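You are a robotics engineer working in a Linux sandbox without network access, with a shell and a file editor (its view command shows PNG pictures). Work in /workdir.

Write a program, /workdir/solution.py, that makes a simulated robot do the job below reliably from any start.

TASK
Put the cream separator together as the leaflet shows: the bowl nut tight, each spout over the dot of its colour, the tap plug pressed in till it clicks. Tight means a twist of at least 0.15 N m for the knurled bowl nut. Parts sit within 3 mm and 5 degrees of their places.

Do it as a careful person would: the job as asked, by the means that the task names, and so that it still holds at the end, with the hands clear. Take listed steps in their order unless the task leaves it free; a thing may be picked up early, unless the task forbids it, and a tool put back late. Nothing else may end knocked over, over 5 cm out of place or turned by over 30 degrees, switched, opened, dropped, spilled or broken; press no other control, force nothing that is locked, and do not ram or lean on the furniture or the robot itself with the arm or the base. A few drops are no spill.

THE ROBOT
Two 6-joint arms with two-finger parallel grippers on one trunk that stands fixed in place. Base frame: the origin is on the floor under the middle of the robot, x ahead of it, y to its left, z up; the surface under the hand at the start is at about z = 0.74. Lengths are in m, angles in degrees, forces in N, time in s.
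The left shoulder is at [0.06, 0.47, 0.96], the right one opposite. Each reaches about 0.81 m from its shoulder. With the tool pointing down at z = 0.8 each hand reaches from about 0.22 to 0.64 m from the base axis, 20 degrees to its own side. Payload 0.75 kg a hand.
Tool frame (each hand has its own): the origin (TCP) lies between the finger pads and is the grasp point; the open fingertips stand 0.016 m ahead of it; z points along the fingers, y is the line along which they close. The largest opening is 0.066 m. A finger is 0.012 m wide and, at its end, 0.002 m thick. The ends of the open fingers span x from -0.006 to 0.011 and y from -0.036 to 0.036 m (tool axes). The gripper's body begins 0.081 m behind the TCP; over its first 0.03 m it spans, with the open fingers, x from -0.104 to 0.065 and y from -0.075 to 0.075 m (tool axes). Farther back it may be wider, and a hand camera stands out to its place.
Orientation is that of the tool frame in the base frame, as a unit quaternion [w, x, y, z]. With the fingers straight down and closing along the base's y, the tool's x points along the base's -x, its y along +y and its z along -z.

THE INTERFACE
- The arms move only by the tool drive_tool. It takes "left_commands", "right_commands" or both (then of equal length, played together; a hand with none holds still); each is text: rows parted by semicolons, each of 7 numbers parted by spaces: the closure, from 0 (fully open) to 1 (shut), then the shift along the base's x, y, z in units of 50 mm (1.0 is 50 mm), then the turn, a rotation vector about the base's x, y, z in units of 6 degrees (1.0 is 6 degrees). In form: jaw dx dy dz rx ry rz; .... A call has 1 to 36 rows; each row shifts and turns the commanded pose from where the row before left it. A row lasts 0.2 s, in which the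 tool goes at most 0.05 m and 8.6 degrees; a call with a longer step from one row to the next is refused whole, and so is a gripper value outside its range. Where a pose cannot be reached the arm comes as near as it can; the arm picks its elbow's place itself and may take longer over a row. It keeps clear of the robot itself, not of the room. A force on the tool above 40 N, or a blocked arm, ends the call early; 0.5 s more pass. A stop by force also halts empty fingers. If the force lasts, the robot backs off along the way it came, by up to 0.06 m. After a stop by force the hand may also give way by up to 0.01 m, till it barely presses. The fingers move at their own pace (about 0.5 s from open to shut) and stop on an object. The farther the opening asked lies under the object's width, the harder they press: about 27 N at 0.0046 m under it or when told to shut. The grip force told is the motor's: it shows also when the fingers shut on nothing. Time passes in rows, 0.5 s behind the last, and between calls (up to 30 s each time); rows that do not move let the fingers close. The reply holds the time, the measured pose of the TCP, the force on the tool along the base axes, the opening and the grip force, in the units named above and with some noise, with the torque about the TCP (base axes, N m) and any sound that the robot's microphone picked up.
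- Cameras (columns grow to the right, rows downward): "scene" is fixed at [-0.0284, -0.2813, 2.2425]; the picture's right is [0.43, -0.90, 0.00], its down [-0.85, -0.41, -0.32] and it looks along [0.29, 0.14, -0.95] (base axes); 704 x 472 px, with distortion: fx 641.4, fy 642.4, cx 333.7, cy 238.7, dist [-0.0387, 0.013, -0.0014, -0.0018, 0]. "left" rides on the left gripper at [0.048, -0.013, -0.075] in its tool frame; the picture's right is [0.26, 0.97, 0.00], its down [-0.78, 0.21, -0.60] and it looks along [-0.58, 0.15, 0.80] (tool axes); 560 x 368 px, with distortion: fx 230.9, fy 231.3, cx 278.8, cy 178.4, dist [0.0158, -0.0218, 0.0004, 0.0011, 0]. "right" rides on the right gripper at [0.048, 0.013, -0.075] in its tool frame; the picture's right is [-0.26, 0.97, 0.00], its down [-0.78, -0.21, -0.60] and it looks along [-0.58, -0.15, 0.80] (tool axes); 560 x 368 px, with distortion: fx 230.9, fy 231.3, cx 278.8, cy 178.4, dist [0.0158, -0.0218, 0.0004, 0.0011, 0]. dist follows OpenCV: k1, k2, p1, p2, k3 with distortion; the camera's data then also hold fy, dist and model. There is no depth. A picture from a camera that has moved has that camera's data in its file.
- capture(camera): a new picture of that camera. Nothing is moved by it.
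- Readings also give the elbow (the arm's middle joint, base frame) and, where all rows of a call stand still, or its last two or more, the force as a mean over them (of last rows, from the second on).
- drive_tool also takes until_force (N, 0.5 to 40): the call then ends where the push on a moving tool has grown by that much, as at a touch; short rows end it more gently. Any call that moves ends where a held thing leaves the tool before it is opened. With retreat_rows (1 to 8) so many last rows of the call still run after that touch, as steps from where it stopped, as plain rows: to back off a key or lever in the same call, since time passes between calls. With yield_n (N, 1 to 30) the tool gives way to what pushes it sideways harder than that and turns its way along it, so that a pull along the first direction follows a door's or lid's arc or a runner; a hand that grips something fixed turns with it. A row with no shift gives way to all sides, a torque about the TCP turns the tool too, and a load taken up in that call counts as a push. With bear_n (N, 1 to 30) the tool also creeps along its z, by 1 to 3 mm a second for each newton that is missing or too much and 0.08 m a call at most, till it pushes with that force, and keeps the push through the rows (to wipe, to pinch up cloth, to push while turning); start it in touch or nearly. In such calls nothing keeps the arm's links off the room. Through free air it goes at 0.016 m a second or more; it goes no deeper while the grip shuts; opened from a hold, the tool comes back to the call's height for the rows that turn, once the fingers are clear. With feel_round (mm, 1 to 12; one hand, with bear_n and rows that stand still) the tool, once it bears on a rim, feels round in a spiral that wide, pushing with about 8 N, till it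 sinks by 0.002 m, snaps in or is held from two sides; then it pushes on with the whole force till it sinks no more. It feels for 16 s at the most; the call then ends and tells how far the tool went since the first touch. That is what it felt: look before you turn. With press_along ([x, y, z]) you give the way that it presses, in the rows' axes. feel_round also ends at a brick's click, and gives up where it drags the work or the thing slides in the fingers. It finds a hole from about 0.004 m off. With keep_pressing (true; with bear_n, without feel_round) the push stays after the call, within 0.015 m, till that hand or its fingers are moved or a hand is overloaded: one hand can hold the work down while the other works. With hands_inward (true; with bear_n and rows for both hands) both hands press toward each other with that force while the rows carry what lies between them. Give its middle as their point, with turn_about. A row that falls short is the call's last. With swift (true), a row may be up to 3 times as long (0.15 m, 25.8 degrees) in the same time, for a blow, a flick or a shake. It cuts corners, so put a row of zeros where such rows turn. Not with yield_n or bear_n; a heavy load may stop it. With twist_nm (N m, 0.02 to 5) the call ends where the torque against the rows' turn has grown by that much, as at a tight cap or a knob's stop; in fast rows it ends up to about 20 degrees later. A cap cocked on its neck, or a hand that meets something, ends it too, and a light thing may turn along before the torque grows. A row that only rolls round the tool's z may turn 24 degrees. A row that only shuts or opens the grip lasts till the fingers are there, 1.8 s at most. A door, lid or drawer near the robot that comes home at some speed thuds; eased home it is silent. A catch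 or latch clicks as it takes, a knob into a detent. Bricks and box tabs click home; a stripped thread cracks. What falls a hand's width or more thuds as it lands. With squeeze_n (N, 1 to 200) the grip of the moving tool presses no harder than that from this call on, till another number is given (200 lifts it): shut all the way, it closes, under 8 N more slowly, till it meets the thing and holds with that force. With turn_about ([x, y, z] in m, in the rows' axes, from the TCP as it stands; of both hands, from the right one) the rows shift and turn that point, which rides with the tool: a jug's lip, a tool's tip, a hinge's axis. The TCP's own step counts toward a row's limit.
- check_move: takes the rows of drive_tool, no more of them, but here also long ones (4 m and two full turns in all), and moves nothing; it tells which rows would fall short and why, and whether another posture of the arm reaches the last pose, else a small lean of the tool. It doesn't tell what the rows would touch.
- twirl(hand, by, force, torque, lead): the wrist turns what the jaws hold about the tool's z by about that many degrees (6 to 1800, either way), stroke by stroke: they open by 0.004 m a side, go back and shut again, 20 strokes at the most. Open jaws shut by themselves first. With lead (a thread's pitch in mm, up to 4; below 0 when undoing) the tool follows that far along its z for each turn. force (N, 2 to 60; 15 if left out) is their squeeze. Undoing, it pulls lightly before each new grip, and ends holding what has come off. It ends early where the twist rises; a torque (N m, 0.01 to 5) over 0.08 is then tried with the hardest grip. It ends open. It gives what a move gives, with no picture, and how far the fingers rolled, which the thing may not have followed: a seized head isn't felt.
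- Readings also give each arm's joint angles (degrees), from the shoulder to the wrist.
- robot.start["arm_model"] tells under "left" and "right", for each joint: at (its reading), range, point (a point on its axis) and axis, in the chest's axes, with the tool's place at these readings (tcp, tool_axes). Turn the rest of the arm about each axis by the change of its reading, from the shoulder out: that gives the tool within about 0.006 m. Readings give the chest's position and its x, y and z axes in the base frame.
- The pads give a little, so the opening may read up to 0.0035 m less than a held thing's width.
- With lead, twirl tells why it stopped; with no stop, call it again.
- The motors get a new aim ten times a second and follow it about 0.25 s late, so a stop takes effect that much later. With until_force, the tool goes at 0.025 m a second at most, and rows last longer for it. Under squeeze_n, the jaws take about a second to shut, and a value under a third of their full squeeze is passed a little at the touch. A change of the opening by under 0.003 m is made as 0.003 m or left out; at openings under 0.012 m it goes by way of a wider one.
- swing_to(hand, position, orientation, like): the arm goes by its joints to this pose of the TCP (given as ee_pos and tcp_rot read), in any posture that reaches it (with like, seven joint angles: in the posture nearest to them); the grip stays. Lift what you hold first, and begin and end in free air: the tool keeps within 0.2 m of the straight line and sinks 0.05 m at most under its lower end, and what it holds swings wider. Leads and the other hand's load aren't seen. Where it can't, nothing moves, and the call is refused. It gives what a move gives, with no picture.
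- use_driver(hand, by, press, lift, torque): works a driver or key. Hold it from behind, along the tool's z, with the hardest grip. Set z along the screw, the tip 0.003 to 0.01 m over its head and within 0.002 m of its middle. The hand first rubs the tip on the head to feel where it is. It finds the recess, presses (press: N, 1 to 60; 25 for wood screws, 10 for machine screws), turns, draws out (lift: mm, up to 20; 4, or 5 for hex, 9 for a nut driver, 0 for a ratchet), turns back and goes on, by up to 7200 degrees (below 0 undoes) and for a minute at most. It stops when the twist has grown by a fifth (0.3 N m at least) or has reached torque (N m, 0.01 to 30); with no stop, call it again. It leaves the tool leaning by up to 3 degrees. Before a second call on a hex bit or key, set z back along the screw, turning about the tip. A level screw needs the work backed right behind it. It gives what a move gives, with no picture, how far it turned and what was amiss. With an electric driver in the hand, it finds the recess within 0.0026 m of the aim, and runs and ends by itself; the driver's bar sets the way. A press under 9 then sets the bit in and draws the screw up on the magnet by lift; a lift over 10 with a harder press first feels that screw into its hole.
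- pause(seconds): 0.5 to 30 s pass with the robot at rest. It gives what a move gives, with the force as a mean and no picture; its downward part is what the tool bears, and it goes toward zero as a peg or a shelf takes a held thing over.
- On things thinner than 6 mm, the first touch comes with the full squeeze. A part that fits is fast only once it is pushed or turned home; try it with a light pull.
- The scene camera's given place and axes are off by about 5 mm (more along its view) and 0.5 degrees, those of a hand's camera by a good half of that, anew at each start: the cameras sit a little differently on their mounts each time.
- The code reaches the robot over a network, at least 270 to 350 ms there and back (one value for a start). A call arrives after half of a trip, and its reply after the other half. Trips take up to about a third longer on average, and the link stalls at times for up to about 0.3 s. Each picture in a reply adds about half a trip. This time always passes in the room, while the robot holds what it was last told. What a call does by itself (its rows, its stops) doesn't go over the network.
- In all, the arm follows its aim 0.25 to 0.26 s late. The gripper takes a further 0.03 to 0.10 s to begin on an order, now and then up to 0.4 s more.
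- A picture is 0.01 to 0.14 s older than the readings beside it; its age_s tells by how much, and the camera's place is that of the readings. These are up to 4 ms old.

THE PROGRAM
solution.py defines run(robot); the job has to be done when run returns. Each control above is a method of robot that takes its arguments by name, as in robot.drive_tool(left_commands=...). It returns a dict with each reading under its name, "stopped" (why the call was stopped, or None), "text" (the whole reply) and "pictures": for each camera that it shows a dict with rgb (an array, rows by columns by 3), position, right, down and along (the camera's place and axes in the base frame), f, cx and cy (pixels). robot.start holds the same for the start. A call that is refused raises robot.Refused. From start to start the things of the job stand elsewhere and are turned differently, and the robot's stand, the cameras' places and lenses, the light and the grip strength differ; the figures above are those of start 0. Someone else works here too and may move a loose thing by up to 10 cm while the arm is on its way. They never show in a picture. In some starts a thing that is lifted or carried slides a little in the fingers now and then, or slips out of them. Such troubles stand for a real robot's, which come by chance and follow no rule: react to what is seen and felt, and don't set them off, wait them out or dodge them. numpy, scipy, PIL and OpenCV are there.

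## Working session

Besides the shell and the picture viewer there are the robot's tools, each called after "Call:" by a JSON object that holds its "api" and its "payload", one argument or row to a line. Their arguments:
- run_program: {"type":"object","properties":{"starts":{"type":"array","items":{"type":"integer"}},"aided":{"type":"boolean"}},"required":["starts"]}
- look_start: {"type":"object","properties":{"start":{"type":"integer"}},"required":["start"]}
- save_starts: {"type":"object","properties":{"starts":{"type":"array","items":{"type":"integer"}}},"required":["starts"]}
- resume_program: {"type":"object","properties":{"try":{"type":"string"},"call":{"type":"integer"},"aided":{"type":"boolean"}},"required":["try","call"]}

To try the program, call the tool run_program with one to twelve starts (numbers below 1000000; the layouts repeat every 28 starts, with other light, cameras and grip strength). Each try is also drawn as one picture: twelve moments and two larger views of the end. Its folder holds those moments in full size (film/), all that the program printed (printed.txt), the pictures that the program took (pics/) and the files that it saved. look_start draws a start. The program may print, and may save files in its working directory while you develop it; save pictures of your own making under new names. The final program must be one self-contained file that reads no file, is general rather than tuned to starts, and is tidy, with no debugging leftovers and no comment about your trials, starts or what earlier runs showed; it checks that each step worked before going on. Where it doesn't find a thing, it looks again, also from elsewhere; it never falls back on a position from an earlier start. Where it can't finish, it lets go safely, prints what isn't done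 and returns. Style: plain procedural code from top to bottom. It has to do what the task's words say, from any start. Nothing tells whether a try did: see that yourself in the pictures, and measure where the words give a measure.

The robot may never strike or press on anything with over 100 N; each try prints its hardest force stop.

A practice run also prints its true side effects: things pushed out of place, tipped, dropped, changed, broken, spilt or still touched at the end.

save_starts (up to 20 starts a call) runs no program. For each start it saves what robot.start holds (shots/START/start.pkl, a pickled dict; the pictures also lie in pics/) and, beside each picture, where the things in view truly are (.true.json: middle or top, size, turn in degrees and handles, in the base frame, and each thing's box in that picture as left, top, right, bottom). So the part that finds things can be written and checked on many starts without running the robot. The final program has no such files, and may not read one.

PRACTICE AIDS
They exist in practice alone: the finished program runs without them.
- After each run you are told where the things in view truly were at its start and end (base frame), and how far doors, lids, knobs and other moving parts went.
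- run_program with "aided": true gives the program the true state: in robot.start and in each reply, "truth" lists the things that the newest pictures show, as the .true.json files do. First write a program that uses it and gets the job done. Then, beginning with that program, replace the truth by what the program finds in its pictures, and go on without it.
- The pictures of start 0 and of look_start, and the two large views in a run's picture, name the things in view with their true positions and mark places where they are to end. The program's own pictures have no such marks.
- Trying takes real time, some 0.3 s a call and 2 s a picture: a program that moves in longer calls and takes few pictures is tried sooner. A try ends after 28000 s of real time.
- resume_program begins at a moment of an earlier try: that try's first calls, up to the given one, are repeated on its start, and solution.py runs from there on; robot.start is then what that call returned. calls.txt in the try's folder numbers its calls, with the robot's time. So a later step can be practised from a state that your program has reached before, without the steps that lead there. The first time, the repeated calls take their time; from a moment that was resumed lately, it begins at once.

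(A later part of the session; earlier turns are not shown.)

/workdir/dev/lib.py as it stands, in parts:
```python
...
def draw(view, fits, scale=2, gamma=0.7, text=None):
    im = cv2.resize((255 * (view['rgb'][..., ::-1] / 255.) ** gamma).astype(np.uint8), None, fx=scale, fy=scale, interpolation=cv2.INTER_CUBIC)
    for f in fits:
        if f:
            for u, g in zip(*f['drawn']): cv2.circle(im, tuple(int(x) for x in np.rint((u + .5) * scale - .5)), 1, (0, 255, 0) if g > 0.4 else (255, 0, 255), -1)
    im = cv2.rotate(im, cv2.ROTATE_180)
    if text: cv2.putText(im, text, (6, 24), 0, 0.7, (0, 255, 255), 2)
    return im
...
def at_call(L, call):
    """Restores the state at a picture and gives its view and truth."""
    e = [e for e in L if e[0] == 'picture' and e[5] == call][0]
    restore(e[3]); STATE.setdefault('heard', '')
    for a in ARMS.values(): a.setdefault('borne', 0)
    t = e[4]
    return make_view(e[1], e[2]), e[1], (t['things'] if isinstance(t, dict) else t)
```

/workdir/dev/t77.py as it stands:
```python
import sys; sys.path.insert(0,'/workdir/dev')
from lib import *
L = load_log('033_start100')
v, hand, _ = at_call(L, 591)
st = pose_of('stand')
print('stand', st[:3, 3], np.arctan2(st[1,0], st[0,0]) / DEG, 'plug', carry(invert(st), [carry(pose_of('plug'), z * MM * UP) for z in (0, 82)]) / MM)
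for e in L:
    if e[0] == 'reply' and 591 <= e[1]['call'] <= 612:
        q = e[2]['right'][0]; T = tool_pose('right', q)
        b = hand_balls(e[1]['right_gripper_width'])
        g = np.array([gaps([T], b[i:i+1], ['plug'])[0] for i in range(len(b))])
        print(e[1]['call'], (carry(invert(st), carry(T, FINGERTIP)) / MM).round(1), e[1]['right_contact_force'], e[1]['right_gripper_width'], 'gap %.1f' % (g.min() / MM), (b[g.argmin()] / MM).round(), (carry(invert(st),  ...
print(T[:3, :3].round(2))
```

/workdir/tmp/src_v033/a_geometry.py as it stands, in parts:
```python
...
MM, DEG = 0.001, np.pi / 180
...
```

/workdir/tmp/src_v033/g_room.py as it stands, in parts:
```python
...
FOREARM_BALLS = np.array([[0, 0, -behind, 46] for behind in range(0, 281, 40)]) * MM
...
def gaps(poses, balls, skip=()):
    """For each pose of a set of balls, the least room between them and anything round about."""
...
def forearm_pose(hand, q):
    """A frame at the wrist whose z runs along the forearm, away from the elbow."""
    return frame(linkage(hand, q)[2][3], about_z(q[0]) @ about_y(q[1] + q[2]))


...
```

View /workdir/tmp/m.png

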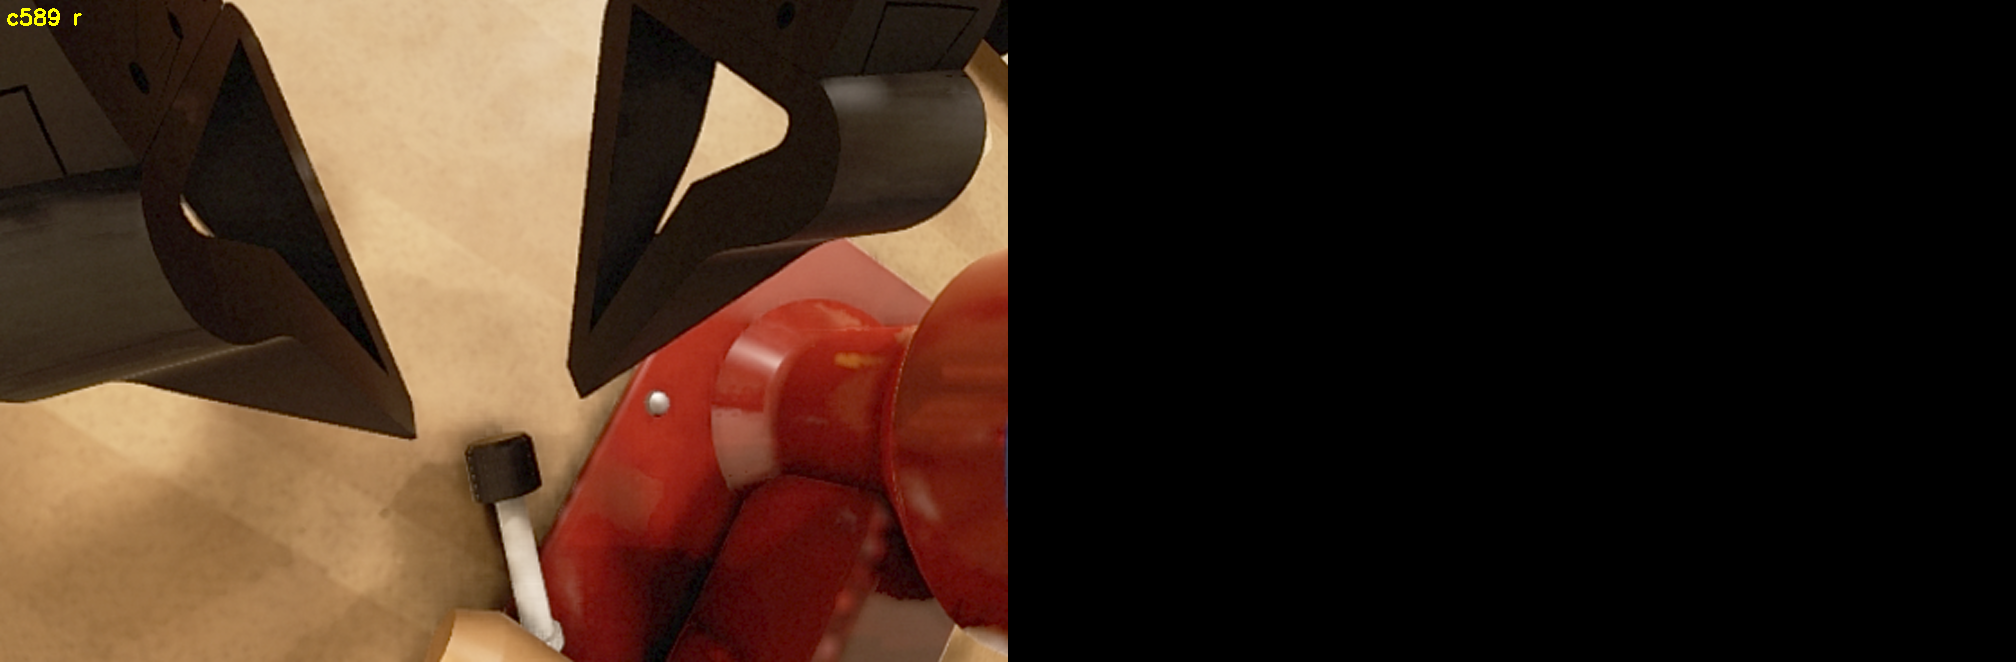

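```bash
cd /workdir && cat >> dev/t77.py <<'E'
for e in L:
    if e[0] == 'reply' and 590 <= e[1]['call'] <= 607:
        q, aim, way = e[2]['right']
        print(e[1]['call'], (q / DEG).round(1), ((aim - q) / DEG).round(1), e[1]['right_wrist_torque'], 'fore %.0f' % (gaps([forearm_pose('right', q)], FOREARM_BALLS)[0] / MM), e[1].get('heard'))
v, hand, _ = at_call(L, 603)
im = draw(v, [], 3.5, 0.6)
cv2.imwrite('/workdir/tmp/m.png', im)
E
OMP_NUM_THREADS=1 python3 dev/t77.py 2>&1 | cut -c1-200 | tail -n 15
```

```text
590 [ 28.4  37.6  98.2  38.2  15.  138.4] [ 0.  -0.1 -0.4  1.8 -0.7 -1.9] [-0.05, 0.2, 0.17] fore 160 None
592 [ 28.6  42.2  94.7  44.1  13.5 132.4] [ 0.1 -0.1 -0.6  0.3 -0.6 -0.1] [-0.03, 0.25, 0.21] fore 137 None
593 [ 28.8  42.3  94.6  43.7  13.  132.8] [-0.  -0.1 -0.5  0.6  0.  -0.5] [-0.05, 0.14, 0.09] fore 137 None
594 [ 28.8  42.3  94.6  43.8  12.9 132.6] [-0.  -0.2 -0.5  0.5  0.1 -0.3] [-0.04, 0.31, 0.21] fore 137 None
595 [ 28.8  41.8  94.8  40.2  13.4 136. ] [-0.1 -2.9  0.1  1.1  0.3 -0.8] [-0.06, -0.14, -0.13] fore 140 None
596 [ 28.7  41.8  94.8  41.3  13.7 135.1] [ 0.  -2.9 -0.7  0.3 -0.  -0.2] [-0.1, -0.01, -0.16] fore 140 None
597 [ 28.7  41.8  94.7  41.7  13.6 134.6] [ 0.2 -2.8 -0.7 -0.1 -0.4  0.3] [-0.18, 0.5, 0.2] fore 140 None
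598 [ 28.8  41.7  94.7  41.5  13.6 134.8] [ 0.2 -2.8 -0.6 -0.2 -0.4  0.4] [-0.09, 0.46, 0.02] fore 141 None
599 [ 28.8  41.7  94.7  40.8  13.6 135.5] [ 0.1 -2.7 -0.6  0.5 -0.3 -0.3] [-0.08, 0.25, -0.07] fore 141 None
600 [ 28.8  41.5  94.9  41.8  13.3 134.6] [ 0.1 -2.6  0.  -0.2 -0.   0.3] [-0.1, 0.29, -0.02] fore 142 None
601 [ 25.5  43.5  88.9  41.3  18.2 130.9] [-1.1  0.5 -0.9 -0.8 -0.1  1.9] [0.07, -0.17, 0.11] fore 148 None
602 [ 25.6  43.3  88.9  39.6  18.7 133.9] [-0.7 -8.3 -0.6 -7.5  4.8  6.8] [-0.22, 0.31, 0.0] fore 150 None
605 [ 25.6  43.3  89.   39.8  18.6 133.7] [ 0.  -1.3 -0.3 -0.2  0.   0.2] [0.02, 0.2, 0.13] fore 149 None
606 [ 25.6  43.3  89.   39.8  18.6 133.7] [-0.  -1.3 -0.3  0.  -0.1  0. ] [-0.02, 0.19, 0.15] fore 149 None
607 [ 28.8  36.3  94.7  29.5  18.  147.4] [ 0.2 -2.8  0.4  0.6 -0.4 -0.7] [-0.08, 0.23, 0.12] fore 182 None
```

View /workdir/tmp/m.png

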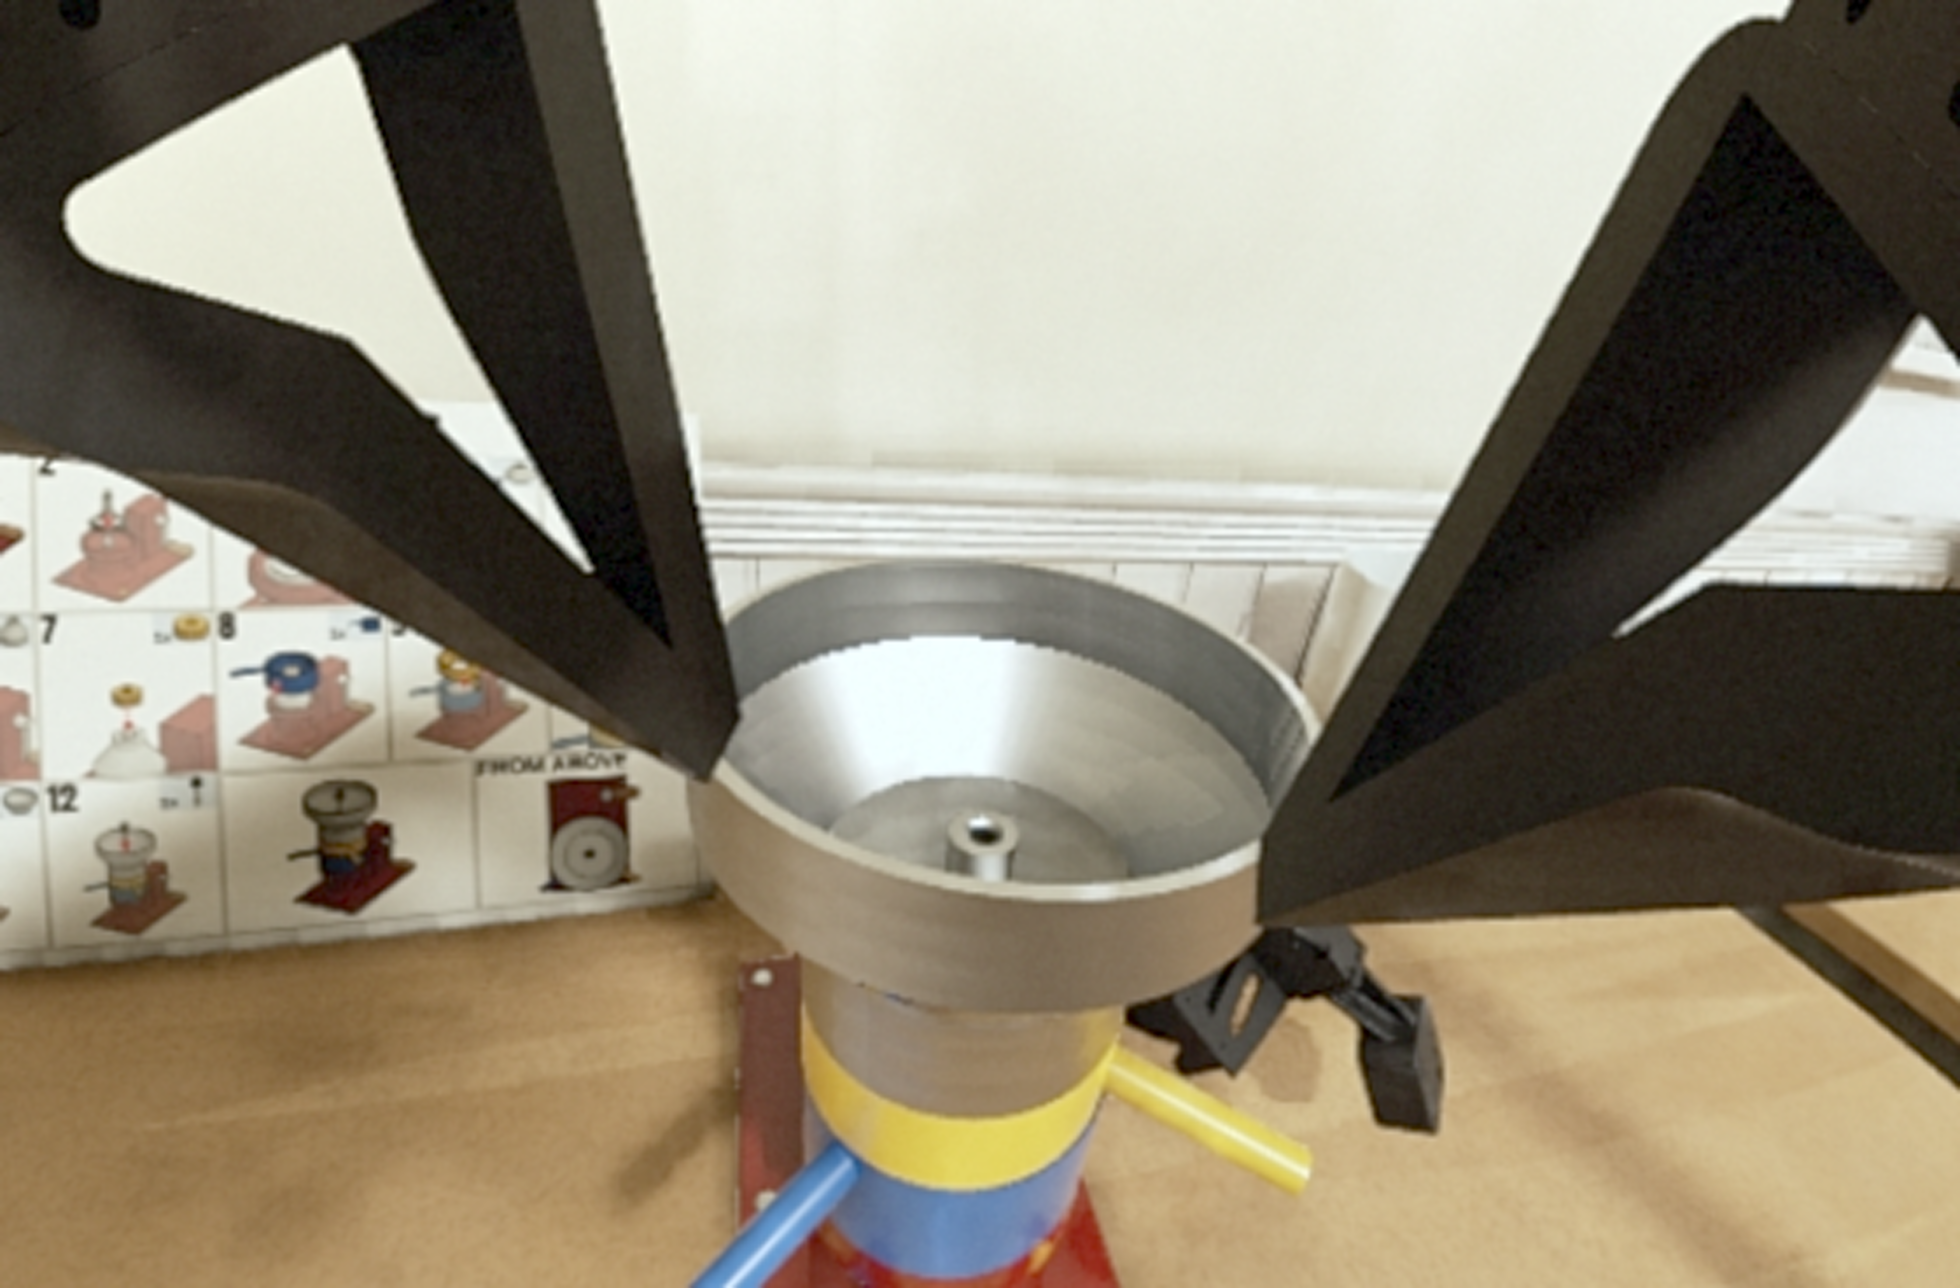

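```bash
cd /workdir; wc -l src/*; ls; ls dev; cat dev/sub.py; cat dev/um.sh; cat dev/mk.sh
```

```text
   130 src/a_geometry.py
    76 src/b_arm.py
    54 src/c_shapes.py
   132 src/d_belief.py
   388 src/e_vision.py
   296 src/f_find.py
   268 src/g_room.py
   122 src/h_plan.py
    98 src/i_survey.py
   158 src/j_watch.py
   321 src/k_handle.py
   170 src/l_check.py
   140 src/m_nut.py
   110 src/n_job.py
    30 src/z_run.py
  2493 total
__pycache__
dev
pics
runs
shots
solution.py
src
start0
tmp
ba.py
ba2.py
ba3.py
base.py
build.sh
crop.py
dbg.py
dry.py
e1.py
e2.py
e3.py
err.py
errfit.py
final.py
fing.py
fing2.py
fing3.py
fitbox.py
fpics.py
hough.py
kin.py
lay.py
lay2.py
lib.py
mk.sh
mont.py
multi.py
n.sh
notes.py
plugs.py
plugviews.py
rect.py
rect2.py
replies.py
show.py
showc.py
showm.py
spins.py
sub.py
sysid.py
sysid2.py
sysid3.py
t1.py
t10.py
t11.py
t12.py
t13.py
t2.py
t20.py
t21.py
t22.py
t23.py
t24.py
t25.py
t26.py
t27.py
t28.py
t29.py
t3.py
t30.py
t31.py
t32.py
t33.py
t34.py
t35.py
t36.py
t37.py
t38.py
t39.py
t4.py
t40.py
t41.py
t42.py
t43.py
t44.py
t45.py
t46.py
t47.py
t5.py
t50.py
t51.py
t52.py
t53.py
t54.py
t55.py
t56.py
t57.py
t58.py
t6.py
t60.py
t61.py
t62.py
t63.py
t64.py
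t65.py
t66.py
t67.py
t68.py
t69.py
t7.py
t70.py
t71.py
t72.py
t73.py
t74.py
t75.py
t76.py
t77.py
t8.py
t9.py
tr.py
trk.py
truth.py
um.sh
umain_tail.py
vis.py
wire.py
x1.py
x2.py
x3.py
x4.py
x5.py
x6.py
x7.py
x8.py
xcups.py
xmain.py
def sub(f, a, b):
    f = '/workdir/src/' + [x for x in sorted(__import__('os').listdir('/workdir/src')) if x.startswith(f + '_')][0]
    s = open(f).read(); assert s.count(a) == 1, (f, s.count(a), a); open(f, 'w').write(s.replace(a, b))
def redef(f, name, text):
    """replaces a whole top-level function"""
    import re
    f = '/workdir/src/' + [x for x in sorted(__import__('os').listdir('/workdir/src')) if x.startswith(f + '_')][0]
    s = open(f).read(); m = re.search(r'^def %s\(.*?(?=^\S|\Z)' % name, s, re.S | re.M); assert m, name
    open(f, 'w').write(s[:m.start()] + (text.strip('\n') + '\n\n\n' if text.strip() else '') + s[m.end():])
#!/bin/bash
# the real flow with logs
cd /workdir; cat src/z_run.py dev/umain_tail.py > tmp/main.py; dev/build.sh tmp/main.py
#!/bin/bash
# mk.sh "python expr for PARTS" ["RESUME tuple"] : dev build
cd /workdir; (sed '/^def run(robot)/,$d' src/z_run.py; echo "PARTS = $1"; echo "RESUME = ${2:-None}"; cat ${MAIN:-dev/xmain.py}) > tmp/main.py; dev/build.sh tmp/main.py
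python - <<P
s=open('/workdir/solution.py').read(); a="for attempt in range(8):\n        try:"; assert a in s
open('/workdir/solution.py','w').write(s.replace(a,a.replace("8",'${TRIES:-3}')))
P
```

```bash
cd /workdir; cat src/l_check.py
```

```text
# ---------------------------------------------------------------- checking and setting right

FORK = 0.04


def is_home(name, height):
    """Whether a part sits in its place. Till it is pressed, the plug stands loosely in the tap."""
    off, above, tilt, _ = misfit(name, height)
    limits = {'ring': (3.5, 2.8, 1.4), 'float': (2.8, 4, 5), 'plug': (4, 6, 9)}.get(name, (2.8, 2, 3))
    return mounted(name) and (np.abs([off, above, tilt]) < limits).all()


def measure_seated(view, name):
    """Fits a part near its seat. The ring may hang on the edge beside its groove, which a single fit would miss."""
    foot = THINGS[name]['T'][:3, 3]
    if name == 'ring':
        fit = hunt(view, name, foot, 0.45, 1.5, 3)
    else:
        fit = name in DOTS and fit_pipe(view, name, 0.55) or track(view, name, 0.55)
    return fit or hunt(view, name, foot, 0.45, 4, 6)


def inspect(name, hands=('left', 'right'), height=None):
    """Measures a part that has been let go on the machine, from both sides where there is any doubt; is it home?"""
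    below = pose_of(SEATS[name].onto)
    T = frame(below[:3, 3], turn(np.cross(pose_of('stand')[:3, 2], below[:3, 2]))) @ frame(-below[:3, 3]) @ seat_of(name, height)
    believe(name, invert(pose_of('stand')) @ T, spread_of(1.5, 1.5, 1.5, 4 if name in DOTS else 0), 'stand')
    loosen_cups()
    seen = False
    for hand in hands:
        face_seat(hand, name)
        view = view_machine(hand, name)
        fit = measure_seated(view, name)
        seen = seen or fit is not None
        note('inspect', hand[0], name, fit and fit['quality'], view['fits'], misfit(name))  #dbg
        if seen and is_home(name, height):
            break
    THINGS[name]['lost'] = not seen
    return is_home(name, height)


def fit_pipe(view, name, least=0.4):
    """Measures a spout with its turn, helped by its colour where it has swung far; None if the pipe does not show."""
    thing, start = THINGS[name], THINGS[name]['T']
    loosen_turn(name, 3 * DEG, start[:3, 3])
    swung, sureness = pipe_yaw(view, name, pose_of(name), 100)
    for yaw in [swung, 0] if sureness > 0.55 else [0]:
        thing['T'] = start @ frame(R=about_z(yaw))
        fit = fit_pose(view, name)
        note('pipe', view['hand'][0], name, yaw / DEG, float(sureness), fit and (round(float(fit['quality']), 2), len(fit['outlying']), round(float(fit['outlying'].sum()), 1)))  #dbg
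        if fit and len(fit['outlying']) > 14 and fit['outlying'].mean() > 0.5 and accept(view, name, fit, least):
            note('turned', name, misfit(name))  #dbg
            return fit


def see_pipe(hand, name):
    return fit_pipe(view_machine(hand, name), name)


def seek_pipe(hands, name):
    """Measures a spout's turn from where the hands are, else from wherever its pipe shows best."""
    for hand, reach in itertools.product(hands, (None, 0.03, 0.11)):
        if reach:
            take_post(hand, carry(pose_of(name), [0.06, 0, 0.03]), reach, lambda view: pipe_merit(view, name))
        if pipe_merit(blank_view(hand, ARMS[hand]['q'], ARMS[hand]['width']), name) > 4.7 and see_pipe(hand, name):
            return True
    return False


def measure_spout(name):
    """How many degrees a spout is off its dot. It is looked at first from the side that it points to."""
    demand(seek_pipe(sorted(SIDE, key=lambda hand: -SIDE[hand] * DOTS[name][1]), name), 'the pipe of the %s does not show' % name)
    return misfit(name)[3]


def orbit(hand, axis, grip, start, end, drop=0.0, pace=8 * DEG, **options):
    """Leads a grip round an upright axis from one angle to another."""
    parts = eased(int(abs(end - start) / pace) + 2)
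    path = [readings_for(hand, axis @ frame(-part * drop * UP, about_z(start + part * (end - start))) @ grip) for part in parts]
    demand(all(q is not None for q in path), 'the arm cannot reach there')
    return follow(hand, path, **options)


def turn_spout(name, goal):
    """Straddles a spout's pipe with open fingers and pushes it with one of them toward an angle from its dot."""
    axis, turned, best = seat_of(name), misfit(name)[3] * DEG, (np.inf,)
    for hand, tilt, aside, step in itertools.product(SIDE, range(0, 81, 10), np.array([0, -25, 25]) * DEG, (40 * DEG, 15 * DEG)):
        R = leaning(np.pi + aside, tilt * DEG)
        fork = frame(carry(SHAPES[name][1]['place'], 0.104 * UP) - R @ [PAD_X, 0, 8 * MM], R)
        play = np.sign(turned) * (FORK / 2 * np.cos(aside) - 9 * MM * abs(np.sin(aside)) - 7 * MM) / 0.11
        end = turned - np.clip(turned - goal, -step, step)
        poses = [axis @ frame(R=about_z(yaw)) @ fork for yaw in np.linspace(turned, end - play, 3)]
        cost = visit_costs(hand, [name], poses, 0.005, FORK).max() + abs(aside) / (15 * DEG) + abs(end - goal) / (10 * DEG)
        best = min(best, (cost, hand, fork, end, play), key=lambda choice: choice[0])
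    demand(best[0] < np.inf, 'no hand reaches the pipe of the ' + name)
    _, hand, fork, end, play = best
    T = axis @ frame(R=about_z(turned)) @ fork
    note('turn spout', name, hand, turned / DEG, end / DEG, play / DEG, best[0])  #dbg
    ARMS[hand]['jaw'] = 1 - FORK / OPENING
    make_way(hand, [backed(T, 0.045), T, axis @ frame(R=about_z(end - play)) @ fork])
    travel(hand, backed(T, 0.045))
    see_pipe(hand, name)
    axis, turned = seat_of(name), misfit(name)[3] * DEG
    glide(hand, axis @ frame(R=about_z(turned)) @ fork, 0.008)
    start, stop = turned, end - play
    for _ in range(3):
        reply = orbit(hand, axis, fork, start, stop, 0, 2 * DEG, free=False)
        demand(not reply['stopped'], reply['stopped'])
        THINGS[name]['T'] = THINGS[name]['T'] @ frame(R=about_z(end - misfit(name)[3] * DEG))
        loosen_cups()
        short = end - misfit(name)[3] * DEG if see_pipe(hand, name) else 0
        if not 1.5 * DEG < -short * np.sign(play) < 8 * DEG:
            break
        start, stop = stop, stop + short
    orbit(hand, axis, fork, stop, stop + 0.7 * play, 0, 2 * DEG, free=False)
    glide(hand, backed(tool_pose(hand), 0.045), 0.01)


def set_spouts():
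    """Turns the spouts that are on the machine over their dots. The lower one takes the upper one along."""
    for attempt in range(8):
        turns = {name: measure_spout(name) for name in DOTS if mounted(name)}
        astray = [name for name in turns if abs(turns[name]) > 3.4 + 0.1 * attempt]
        if not astray:
            return
        lag = turns['blue spout'] - list(turns.values())[-1]
        turn_spout(astray[0], lag / 2 * DEG if abs(lag) < 4 and 'blue spout' in astray else 0)
        demand(inspect(list(filter(mounted, CUPS))[-1]), 'a cup has jumped out of its seat')
    raise RuntimeError('a spout stays off its dot')


def clicked():
    return 'snap' in STATE['heard'] or 'click' in STATE['heard']


def press_plug():
    """Presses on the plug's head with shut fingertips, harder by steps and keeping it upright, till it clicks."""
    if clicked():
        return
    believe('plug', invert(pose_of('stand')) @ seat_of('plug'), spread_of(0.8, 1, 1.5), 'stand')
    head, best = lambda: carry(pose_of('plug'), 0.082 * UP), (np.inf,)
    for hand, tilt, aside in itertools.product(SIDE, range(10, 61, 10), np.array([0, -20, 20]) * DEG):
        R = leaning(np.arctan2(*(head() - shoulder(hand))[1::-1]) + aside, tilt * DEG)
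        cost = visit_costs(hand, ['plug'], [frame(head() - R @ FINGERTIP, R)], 0.03, 0)[0]
        cost += (tilt / 40) ** 2 + abs(aside) / (20 * DEG)
        best = min(best, (cost, hand, R), key=lambda choice: choice[0])
    demand(best[0] < np.inf, 'no hand reaches the plug')
    _, hand, R = best
    over = lambda height: frame(head() + height * UP - R @ FINGERTIP, R)
    note('press with', hand, best[0], float(np.arccos(-R[2, 2]) / DEG))  #dbg
    ARMS[hand]['jaw'] = 1.0
    make_way(hand, [over(0.03), over(0)])
    travel(hand, over(0.03))
    demand(track(view_machine(hand, 'plug'), 'plug'), 'the plug does not stand in the tap')
    glide(hand, over(6 * MM), 0.008)
    settle(hand, over(6 * MM), FINGERTIP, 2 * MM, 3 * MM)
    sink(hand, over(0))
    q, touch, shift = ARMS[hand]['q'], carry(tool_pose(hand), FINGERTIP), np.zeros(3)
    for force in range(5, 58, 4):
        reply = press(hand, q, touch, force, shift)
        drift = carry(tool_pose(hand), FINGERTIP) - touch
        note('press', force, drift / MM, reply[hand + '_contact_force'], reply['stopped'], STATE['heard'])  #dbg
        if reply['stopped'] or clicked() or np.abs(drift).max() > 10 * MM:
            break
        shift -= 0.7 * drift * [1, 1, 0]
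    lift_off(hand)
    demand(clicked(), 'the plug does not click')
    demand(inspect('tank'), 'a cup has jumped out of its seat')
```

```bash
cd /workdir; cat src/k_handle.py
```

```text
# ---------------------------------------------------------------- taking and setting down


def adopt(name, parent):
    believe(name, invert(pose_of(parent)) @ pose_of(name), np.zeros(6), parent)


def is_holding(hand, grip):
    return 0.3 * grip.width < ARMS[hand]['width'] / MM < grip.width + 3


def sight(hand, name):
    """Measures how the part lies in the hand, and what shows of the machine behind it."""
    thing, view = THINGS[name], photograph(hand)
    pad = pad_point(thing['grip'])
    before = thing['T']  #dbg
    demand(is_holding(hand, thing['grip']), 'it has slipped out')
    loosen(name, np.r_[np.full(3, 0.7 * MM), np.full(3, 1 * DEG)], pad)
    fit = fit_pose(view, name)
    if fit is not None and fit['quality'] > 0.9 * thing['clarity'] and fit['surprise'] < 20:
        fit = accept(view, name, fit, 0.45)
    else:
        fit = hunt(view, name, pad, 0.45, 3, 8 if name == 'plug' else 4)
    demand(fit, 'it does not show in the hand')
    thing['clarity'] = fit['quality']
    fits = []  #dbg
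    for other in tower():
        track(view, other)
        fits.append(last_quality())  #dbg
    note('sight', name, fit['quality'], 'moved', difference(thing['T'], before) / np.repeat([MM, DEG], 3), fits, 'w', ARMS[hand]['width'] / MM)  #dbg


def missing():
    return [name for name in SEATS if name in THINGS and THINGS[name]['lost']]


def contrast_of_ends(view, seen):
    """How much paler the plug's tip shows than its head, from -2 to 2."""
    tone = tint_map(view, 'pale') - tint_map(view, 'black')
    tones = pixel_values(tone, project(view, carry(seen, np.outer(np.arange(80), UP) * MM)))
    return tones[2:16].mean() - tones[66:].mean()


def track_lying_plug(view):
    """Measures the plug as it rests on the table or the plate; it may have rolled or lie the other way round."""
    head, axis, trials = carry(pose_of('plug'), 60 * MM * UP), pose_of('plug')[:3, 2], []
    centres = [(head - 19 * MM * about_z(swing) @ axis, swing) for swing in np.arange(-24, 25, 6) * DEG]
    for centre, swing in centres + [(footprint('plug')[0], np.pi)]:
        T = lying_plug(centre, np.arctan2(axis[1], axis[0]) + swing)
        for _ in range(2):
            believe('plug', T, loose_spread('plug', 4))
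            fit = fit_pose(view, 'plug')
            if fit:
                step = STATE['P'] @ predict(view, 'plug')[1].T @ fit['pull']
                T = nudged(T, step[THINGS['plug']['slot']])
                T = lying_plug(carry(T, 41 * MM * UP), np.arctan2(T[1, 2], T[0, 2]))
        trials.append((fit['quality'] + 0.12 * contrast_of_ends(view, fit['T']) - 0.02 * abs(swing) if fit else 0, T))
    note('plug ways', [round(float(t[0]), 2) for t in trials])  #dbg
    believe('plug', max(trials, key=lambda trial: trial[0])[1], loose_spread('plug', 3))
    return track(view, 'plug', 0.36)


def look_at(hand, name):
    """Measures a part that is about to be gripped, or finds it gone."""
    view = photograph(hand)
    track_neighbours(view, name)
    loosen(name, loose_spread(THINGS[name]['kind'], 2))
    before = pose_of(name)
    fit = track_lying_plug(view) if name == 'plug' and not mounted(name) else track(view, name)
    note('take look', name, fit and fit['quality'], difference(pose_of(name), before) / np.repeat([MM, DEG], 3))  #dbg
    THINGS[name]['lost'] = not fit
    demand(not missing(), 'a part is no longer where it was')
    demand(pose_of(name)[:3, 2] @ before[:3, 2] > 0.8, 'it lies another way')


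def draw_out(hand, rise):
    """Lifts what the hand holds a little and moves it sideways, where something overhangs it."""
    balls, parts, best = moving_balls(hand), np.linspace(0, 1, 6)[:, None], (-np.inf, None, None)
    slides = [np.zeros(3)] + [size * way[:3, 0] for size in (0.02, 0.04, 0.06) for way in TURNS[::2]]
    for lift, slide in itertools.product((14 * MM, 7 * MM), slides):
        T = shifted(tool_pose(hand), lift * UP)
        poses = [shifted(T, shift) for shift in np.r_[parts * slide, slide + parts[1:] * (rise - lift) * UP]]
        if all(within_limits(readings_for(hand, pose)) for pose in poses):
            merit = np.minimum(gaps(poses, balls), 4 * MM).sum() - 0.12 * np.linalg.norm(slide)
            best = max(best, (merit, slide, T), key=lambda choice: choice[0])
    _, slide, T = best
    if np.any(slide):
        note('draw out', slide / MM, (T[2, 3] - tool_pose(hand)[2, 3]) / MM)  #dbg
        glide(hand, T, 0.006)
        settle(hand, T, FINGERTIP, 4 * MM, 2 * MM)
        glide(hand, shifted(T, slide), 0.006)


def take(name, plan):
    """Looks at a part from near by, grips it and lifts it."""
    hand, grip, thing = plan['hand'], plan['grip'], THINGS[name]
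    pad, T = pad_point(grip), pose_of(name) @ plan['pick']
    loose = not mounted(name)
    rise = 0.05 if loose else (SEATS[name].clear - SEATS[name].home) * MM
    ARMS[hand]['jaw'] = 1 - grip.opening * MM / OPENING
    make_way(hand, [backed(T, 0.055), T, shifted(T, rise * UP)])
    travel(hand, backed(T, 0.055))
    look_at(hand, name)
    glide(hand, backed(pose_of(name) @ plan['pick'], 0.025))
    look_at(hand, name)
    T = pose_of(name) @ plan['pick']
    demand(gaps([T], hand_balls(grip.opening * MM), [name])[0] > -3.5 * MM, 'there is no room for the fingers')
    STATE['missed'].append(T)
    settle(hand, backed(T, 0.025), pad, 2.5 * MM, 4 * MM)
    glide(hand, T, 0.008)
    settle(hand, T, pad, 1.3 * MM, 1.3 * MM)
    amiss = carry(T, pad) - carry(tool_pose(hand), pad)  #dbg
    if name == 'plug':
        set_jaw(hand, 0, 6)
        note('soft close', ARMS[hand]['width'] / MM, ARMS[hand]['squeeze'])  #dbg
        demand(ARMS[hand]['width'] < (grip.width + 9) * MM, 'the fingers are held up')
    set_jaw(hand, 0)
    note('closed', amiss / MM, 'after', (carry(T, pad) - carry(tool_pose(hand), pad)) / MM, 'width', ARMS[hand]['width'] / MM, ARMS[hand]['squeeze'])  #dbg
    thing.update(grip=grip, clarity=np.inf, origin=pose_of(name) if loose else thing['origin'])
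    adopt(name, hand)
    demand(is_holding(hand, grip), 'the grip missed it')
    STATE['missed'].pop()
    gripped = carry(plan['pick'], pad)
    place = carry(thing['T'], gripped) * [1, 0, 1]
    if name == 'plug' and ARMS[hand]['width'] < (grip.width + 0.5) * MM:
        axis = thing['T'][:3, 2]
        square = axis * ([0, 1, 0] if grip.endwise else [1, 0, 1])
        swing = np.cross(axis, square / np.linalg.norm(square))
        thing['T'][:3, :3] = turn(swing / np.sinc(np.arcsin(np.linalg.norm(swing)) / np.pi)) @ thing['T'][:3, :3]
    thing['T'][:3, 3] = place - thing['T'][:3, :3] @ gripped
    if name in DOTS:
        loosen_turn(name, 4 * DEG, pad)
        loosen_turn(name, 3 * DEG, thing['T'][:3, 3])
    if name == 'plug' and loose:
        draw_out(hand, rise)
    glide(hand, shifted(tool_pose(hand), rise * UP), 0.01)


def tool_for(name, goal, place):
    """The tool's pose that brings the held part to a goal, about as planned."""
    in_hand = THINGS[name]['T']
    M = place[:3, :3] @ in_hand[:3, :3]
    yaw = 0 if name in DOTS else np.arctan2(M[1, 0] - M[0, 1], M[0, 0] + M[1, 1])
    return goal @ frame(R=about_z(yaw)) @ invert(in_hand)


def sink(hand, T):
    """Goes down slowly to a pose, making up for any sideways error first."""
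    level = shifted(T, (tool_pose(hand)[2, 3] - T[2, 3]) * UP)
    move(hand, line(hand, level)[-1:] + line(hand, T, 0.004, level), free=False)


def way_off(name, T, parent):
    """Where the hand goes when it has let go at a pose: back along its fingers, or from a rim up till it is clear."""
    rise = max(45, (SEATS[name].clear - SEATS[name].release) * (parent == 'stand')) * MM
    return shifted(T, rise * UP) if THINGS[name]['grip'].radius else backed(T, 0.05)


def let_go(name, parent):
    hand = THINGS[name]['parent']
    adopt(name, parent)
    set_jaw(hand, THINGS[name]['grip'].release * MM)
    glide(hand, way_off(name, tool_pose(hand), parent), 0.01)


def put(name, plan):
    """Brings the held part over the machine and lowers it.

    Where it meets an edge, it goes up, is aimed afresh and is pushed a little harder.
    """
    hand, grip, seat = plan['hand'], plan['grip'], SEATS[name]
    watcher = other_hand(hand)
    over = lambda height: tool_for(name, seat_of(name, height), plan['place'])
    sight(hand, name)
    demand(carry(invert(THINGS[name]['T']), pad_point(grip))[2] < (grip.height + 5.5) * MM, 'it has slid too far to be carried')
    make_way(hand, [over(seat.clear + 6)])
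    travel(hand, over(seat.clear + 6))
    sight(hand, name)
    busy = [over(height) for height in np.linspace(seat.release, seat.clear, 5)] + [way_off(name, over(seat.release), 'stand')]
    face_seat(watcher, name, busy)
    watch(watcher, name)
    if seat.clear - seat.entry > 25:
        glide(hand, over(seat.clear))
    if name in DOTS:
        glide(hand, over(seat.entry + 12))
        seek_pipe([watcher], name)
        face_seat(watcher, name, busy)
    spare = 0
    for attempt in range(10):
        firmer = min(attempt, 4)
        first = max(seat.entry - 4 - firmer, seat.release)
        glide(hand, over(seat.entry + 4), 0.008)
        if name == 'plug' and not attempt:
            set_jaw(hand, 0, 4)
            note('soft', ARMS[hand]['width'] / MM, ARMS[hand]['squeeze'])  #dbg
        if attempt % 3 == 0 or name == 'plug':
            sight(hand, name)
        watch(watcher, name)
        for height in np.linspace(first, seat.release, int(np.ceil((first - seat.release) / 12)) + 1):
            sink(hand, over(height + spare))
            note('down to', height - seat.home, difference(pose_of(name), seat_of(name))[:3] / MM, STATE['reply'][hand + '_contact_force'])  #dbg
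            if misfit(name)[1] + seat.home > height + 2.5 + firmer / 2:
                break
        demand(is_holding(hand, grip), 'it has slipped out')
        if name == 'plug':
            sight(hand, name)
        loosen(name, np.r_[np.full(3, 0.4 * MM), np.full(3, 0.7 * DEG)], pad_point(grip))
        watch(watcher, name)
        off, above, tilt, turned = misfit(name)
        if name == 'ring' and above + seat.home < seat.release - 1.5:
            spare += 0.9  # The inner finger would open against the base.
        elif above + seat.home < seat.release + 2.5 and off < seat.slack and tilt < 3 and abs(turned) < 2 + attempt:
            return
    raise RuntimeError('it does not go in')


def set_down(name, goal, place):
    """Sets the held part down on the table."""
    hand = THINGS[name]['parent']
    over = lambda height: tool_for(name, shifted(goal, height * UP), place)
    make_way(hand, [over(0.05), over(0)])
    travel(hand, over(0.05))
    track_neighbours(photograph(hand))
    glide(hand, over(8 * MM))
    sink(hand, over(0))
    relax(hand)
    let_go(name, None)
    believe(name, goal, loose_spread(THINGS[name]['kind'], 3))


def put_back(name):
    """Takes the held part up and to its place on the table or, if there is no room or no way there, to an empty one."""
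    thing = THINGS[name]
    hand, off = thing['parent'], pose_of(name)[:3, 3] - seat_of(name, SEATS[name].clear + 6)[:3, 3]
    if np.hypot(*off[:2]) < 0.03 and off[2] < 0:
        glide(hand, shifted(tool_pose(hand), -off[2] * UP), 0.008)
    places = [way @ invert(thing['T']) for way in (TURNS[:1] if name in DOTS else TURNS)]
    goals = [thing['origin']] + resting_places(name) + [thing['origin']]
    for number, goal in enumerate(goals, 1):
        costs = visit_costs(hand, [name], [goal @ place for place in places], 0.05, thing['grip'].release * MM)
        over = shifted(goal @ places[costs.argmin()], 0.05 * UP)
        if (costs.min() < np.inf or number == len(goals)) and readings_for(hand, over) is not None:
            make_way(hand, [over])
            if arch(hand, readings_for(hand, over), 300)[1] < 20 * MM:
                note('put back', name, number, costs.min())  #dbg
                return set_down(name, goal, places[costs.argmin()])
    raise RuntimeError('there is no place to set down the ' + name)


def foreseen(name, plan, *arguments):
    """Makes a plan for a part as things will stand when all that goes before it is home."""
    earlier = list(SEATS)[:list(SEATS).index(name)]
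    waiting = {other: THINGS[other]['T'] for other in earlier if known(other) and not mounted(other)}
    for other in waiting:
        THINGS[other]['T'] = seat_of(other)
    holds = plan(name, *arguments)
    for other, T in waiting.items():
        THINGS[other]['T'] = T
    return holds


def homing(name):
    """The holds that can bring a part home. The plug takes no makeshift there."""
    seat, kind = SEATS[name], THINGS[name]['kind']
    able = [hold for hold in all_holds(kind) if kind != 'plug' or hold['grip'] is GRIPS[kind][0]]
    return placing(name, able, seat_of(name, seat.release), (seat.clear - seat.release) * MM)


def free_spots(name):
    """Empty places on the table, first those that both hands reach best."""
    spots = table_grid(0.02).reshape(-1, 3)
    spots = spots[(spots[:, 0] > 0.245) & (np.abs(spots - pose_of('stand')[:3, 3]) < [0.22, 0.4, 1]).all(1)]
    radius = 0.055 if name == 'plug' else 0.125 if name in DOTS else footprint(name)[1] + 0.015
    angles = np.arange(16) * np.pi / 8
    probes = np.concatenate([np.c_[r * np.cos(angles), r * np.sin(angles), np.full(16, z), np.zeros(16)]
                             for r in (0.1 * radius, 0.55 * radius, radius) for z in (0.006, 0.03, 0.06)])
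    spots = spots[gaps([frame(spot) for spot in spots], probes, [name]) > 5.5 * MM]
    chosen = []
    for spot in sorted(spots, key=lambda spot: max(np.linalg.norm(spot - shoulder(hand)) for hand in SIDE)):
        if all(np.linalg.norm(spot - other) > 0.055 for other in chosen):
            chosen.append(spot)
    return chosen


def resting_places(name):
    """Poses in which a part could be left on the table, or on the rack where it came from."""
    goals = [THINGS[name]['origin']] if THINGS[name]['kind'] in RACK_LEVEL and 'origin' in THINGS[name] else []
    for spot, yaw in itertools.product(free_spots(name), np.arange(6) * np.pi / 3 if name == 'plug' or name in DOTS else [0]):
        goals.append(lying_plug(spot, yaw) if name == 'plug' else frame(spot, about_z(yaw)))
    return goals


def plan_relay(name, homeward, limit):
    """A move to a place on the table from which a part goes home more easily, if there is one."""
    picks, best = picking(name, all_holds(THINGS[name]['kind']), pose_of(name)), None
    for goal in resting_places(name) if picks else ():
        onward = foreseen(name, picking, homeward, goal, limit - picks[0]['cost'] / 2 - 0.5)
        moves = onward and placing(name, picks, goal, 0.05, 2 * (limit - onward[0]['cost']))
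        if moves:
            best, limit = dict(moves[0], goal=goal), onward[0]['cost'] + moves[0]['cost'] / 2
            best['onward'] = onward[0]['cost'], onward[0]['hand'][0], onward[0]['tilt']  #dbg
    return best


def move_aside(name, plan):
    take(name, plan)
    THINGS[name]['origin'] = plan['goal']
    sight(plan['hand'], name)
    put_back(name)


def bring_within_reach(name):
    """Moves a part to another place on the table if it is hard to bring home from where it lies."""
    homeward = foreseen(name, homing)
    direct = min((hold['cost'] for hold in foreseen(name, picking, homeward, pose_of(name))), default=np.inf)
    plan = homeward and direct > homeward[0]['cost'] + 3 and plan_relay(name, homeward, direct - 1)
    if plan:
        note('relay', name, plan['hand'], plan['tilt'], GRIPS[THINGS[name]['kind']].index(plan['grip']), plan['cost'], plan['onward'], plan['goal'][:3, 3] / MM)  #dbg
        move_aside(name, plan)
```

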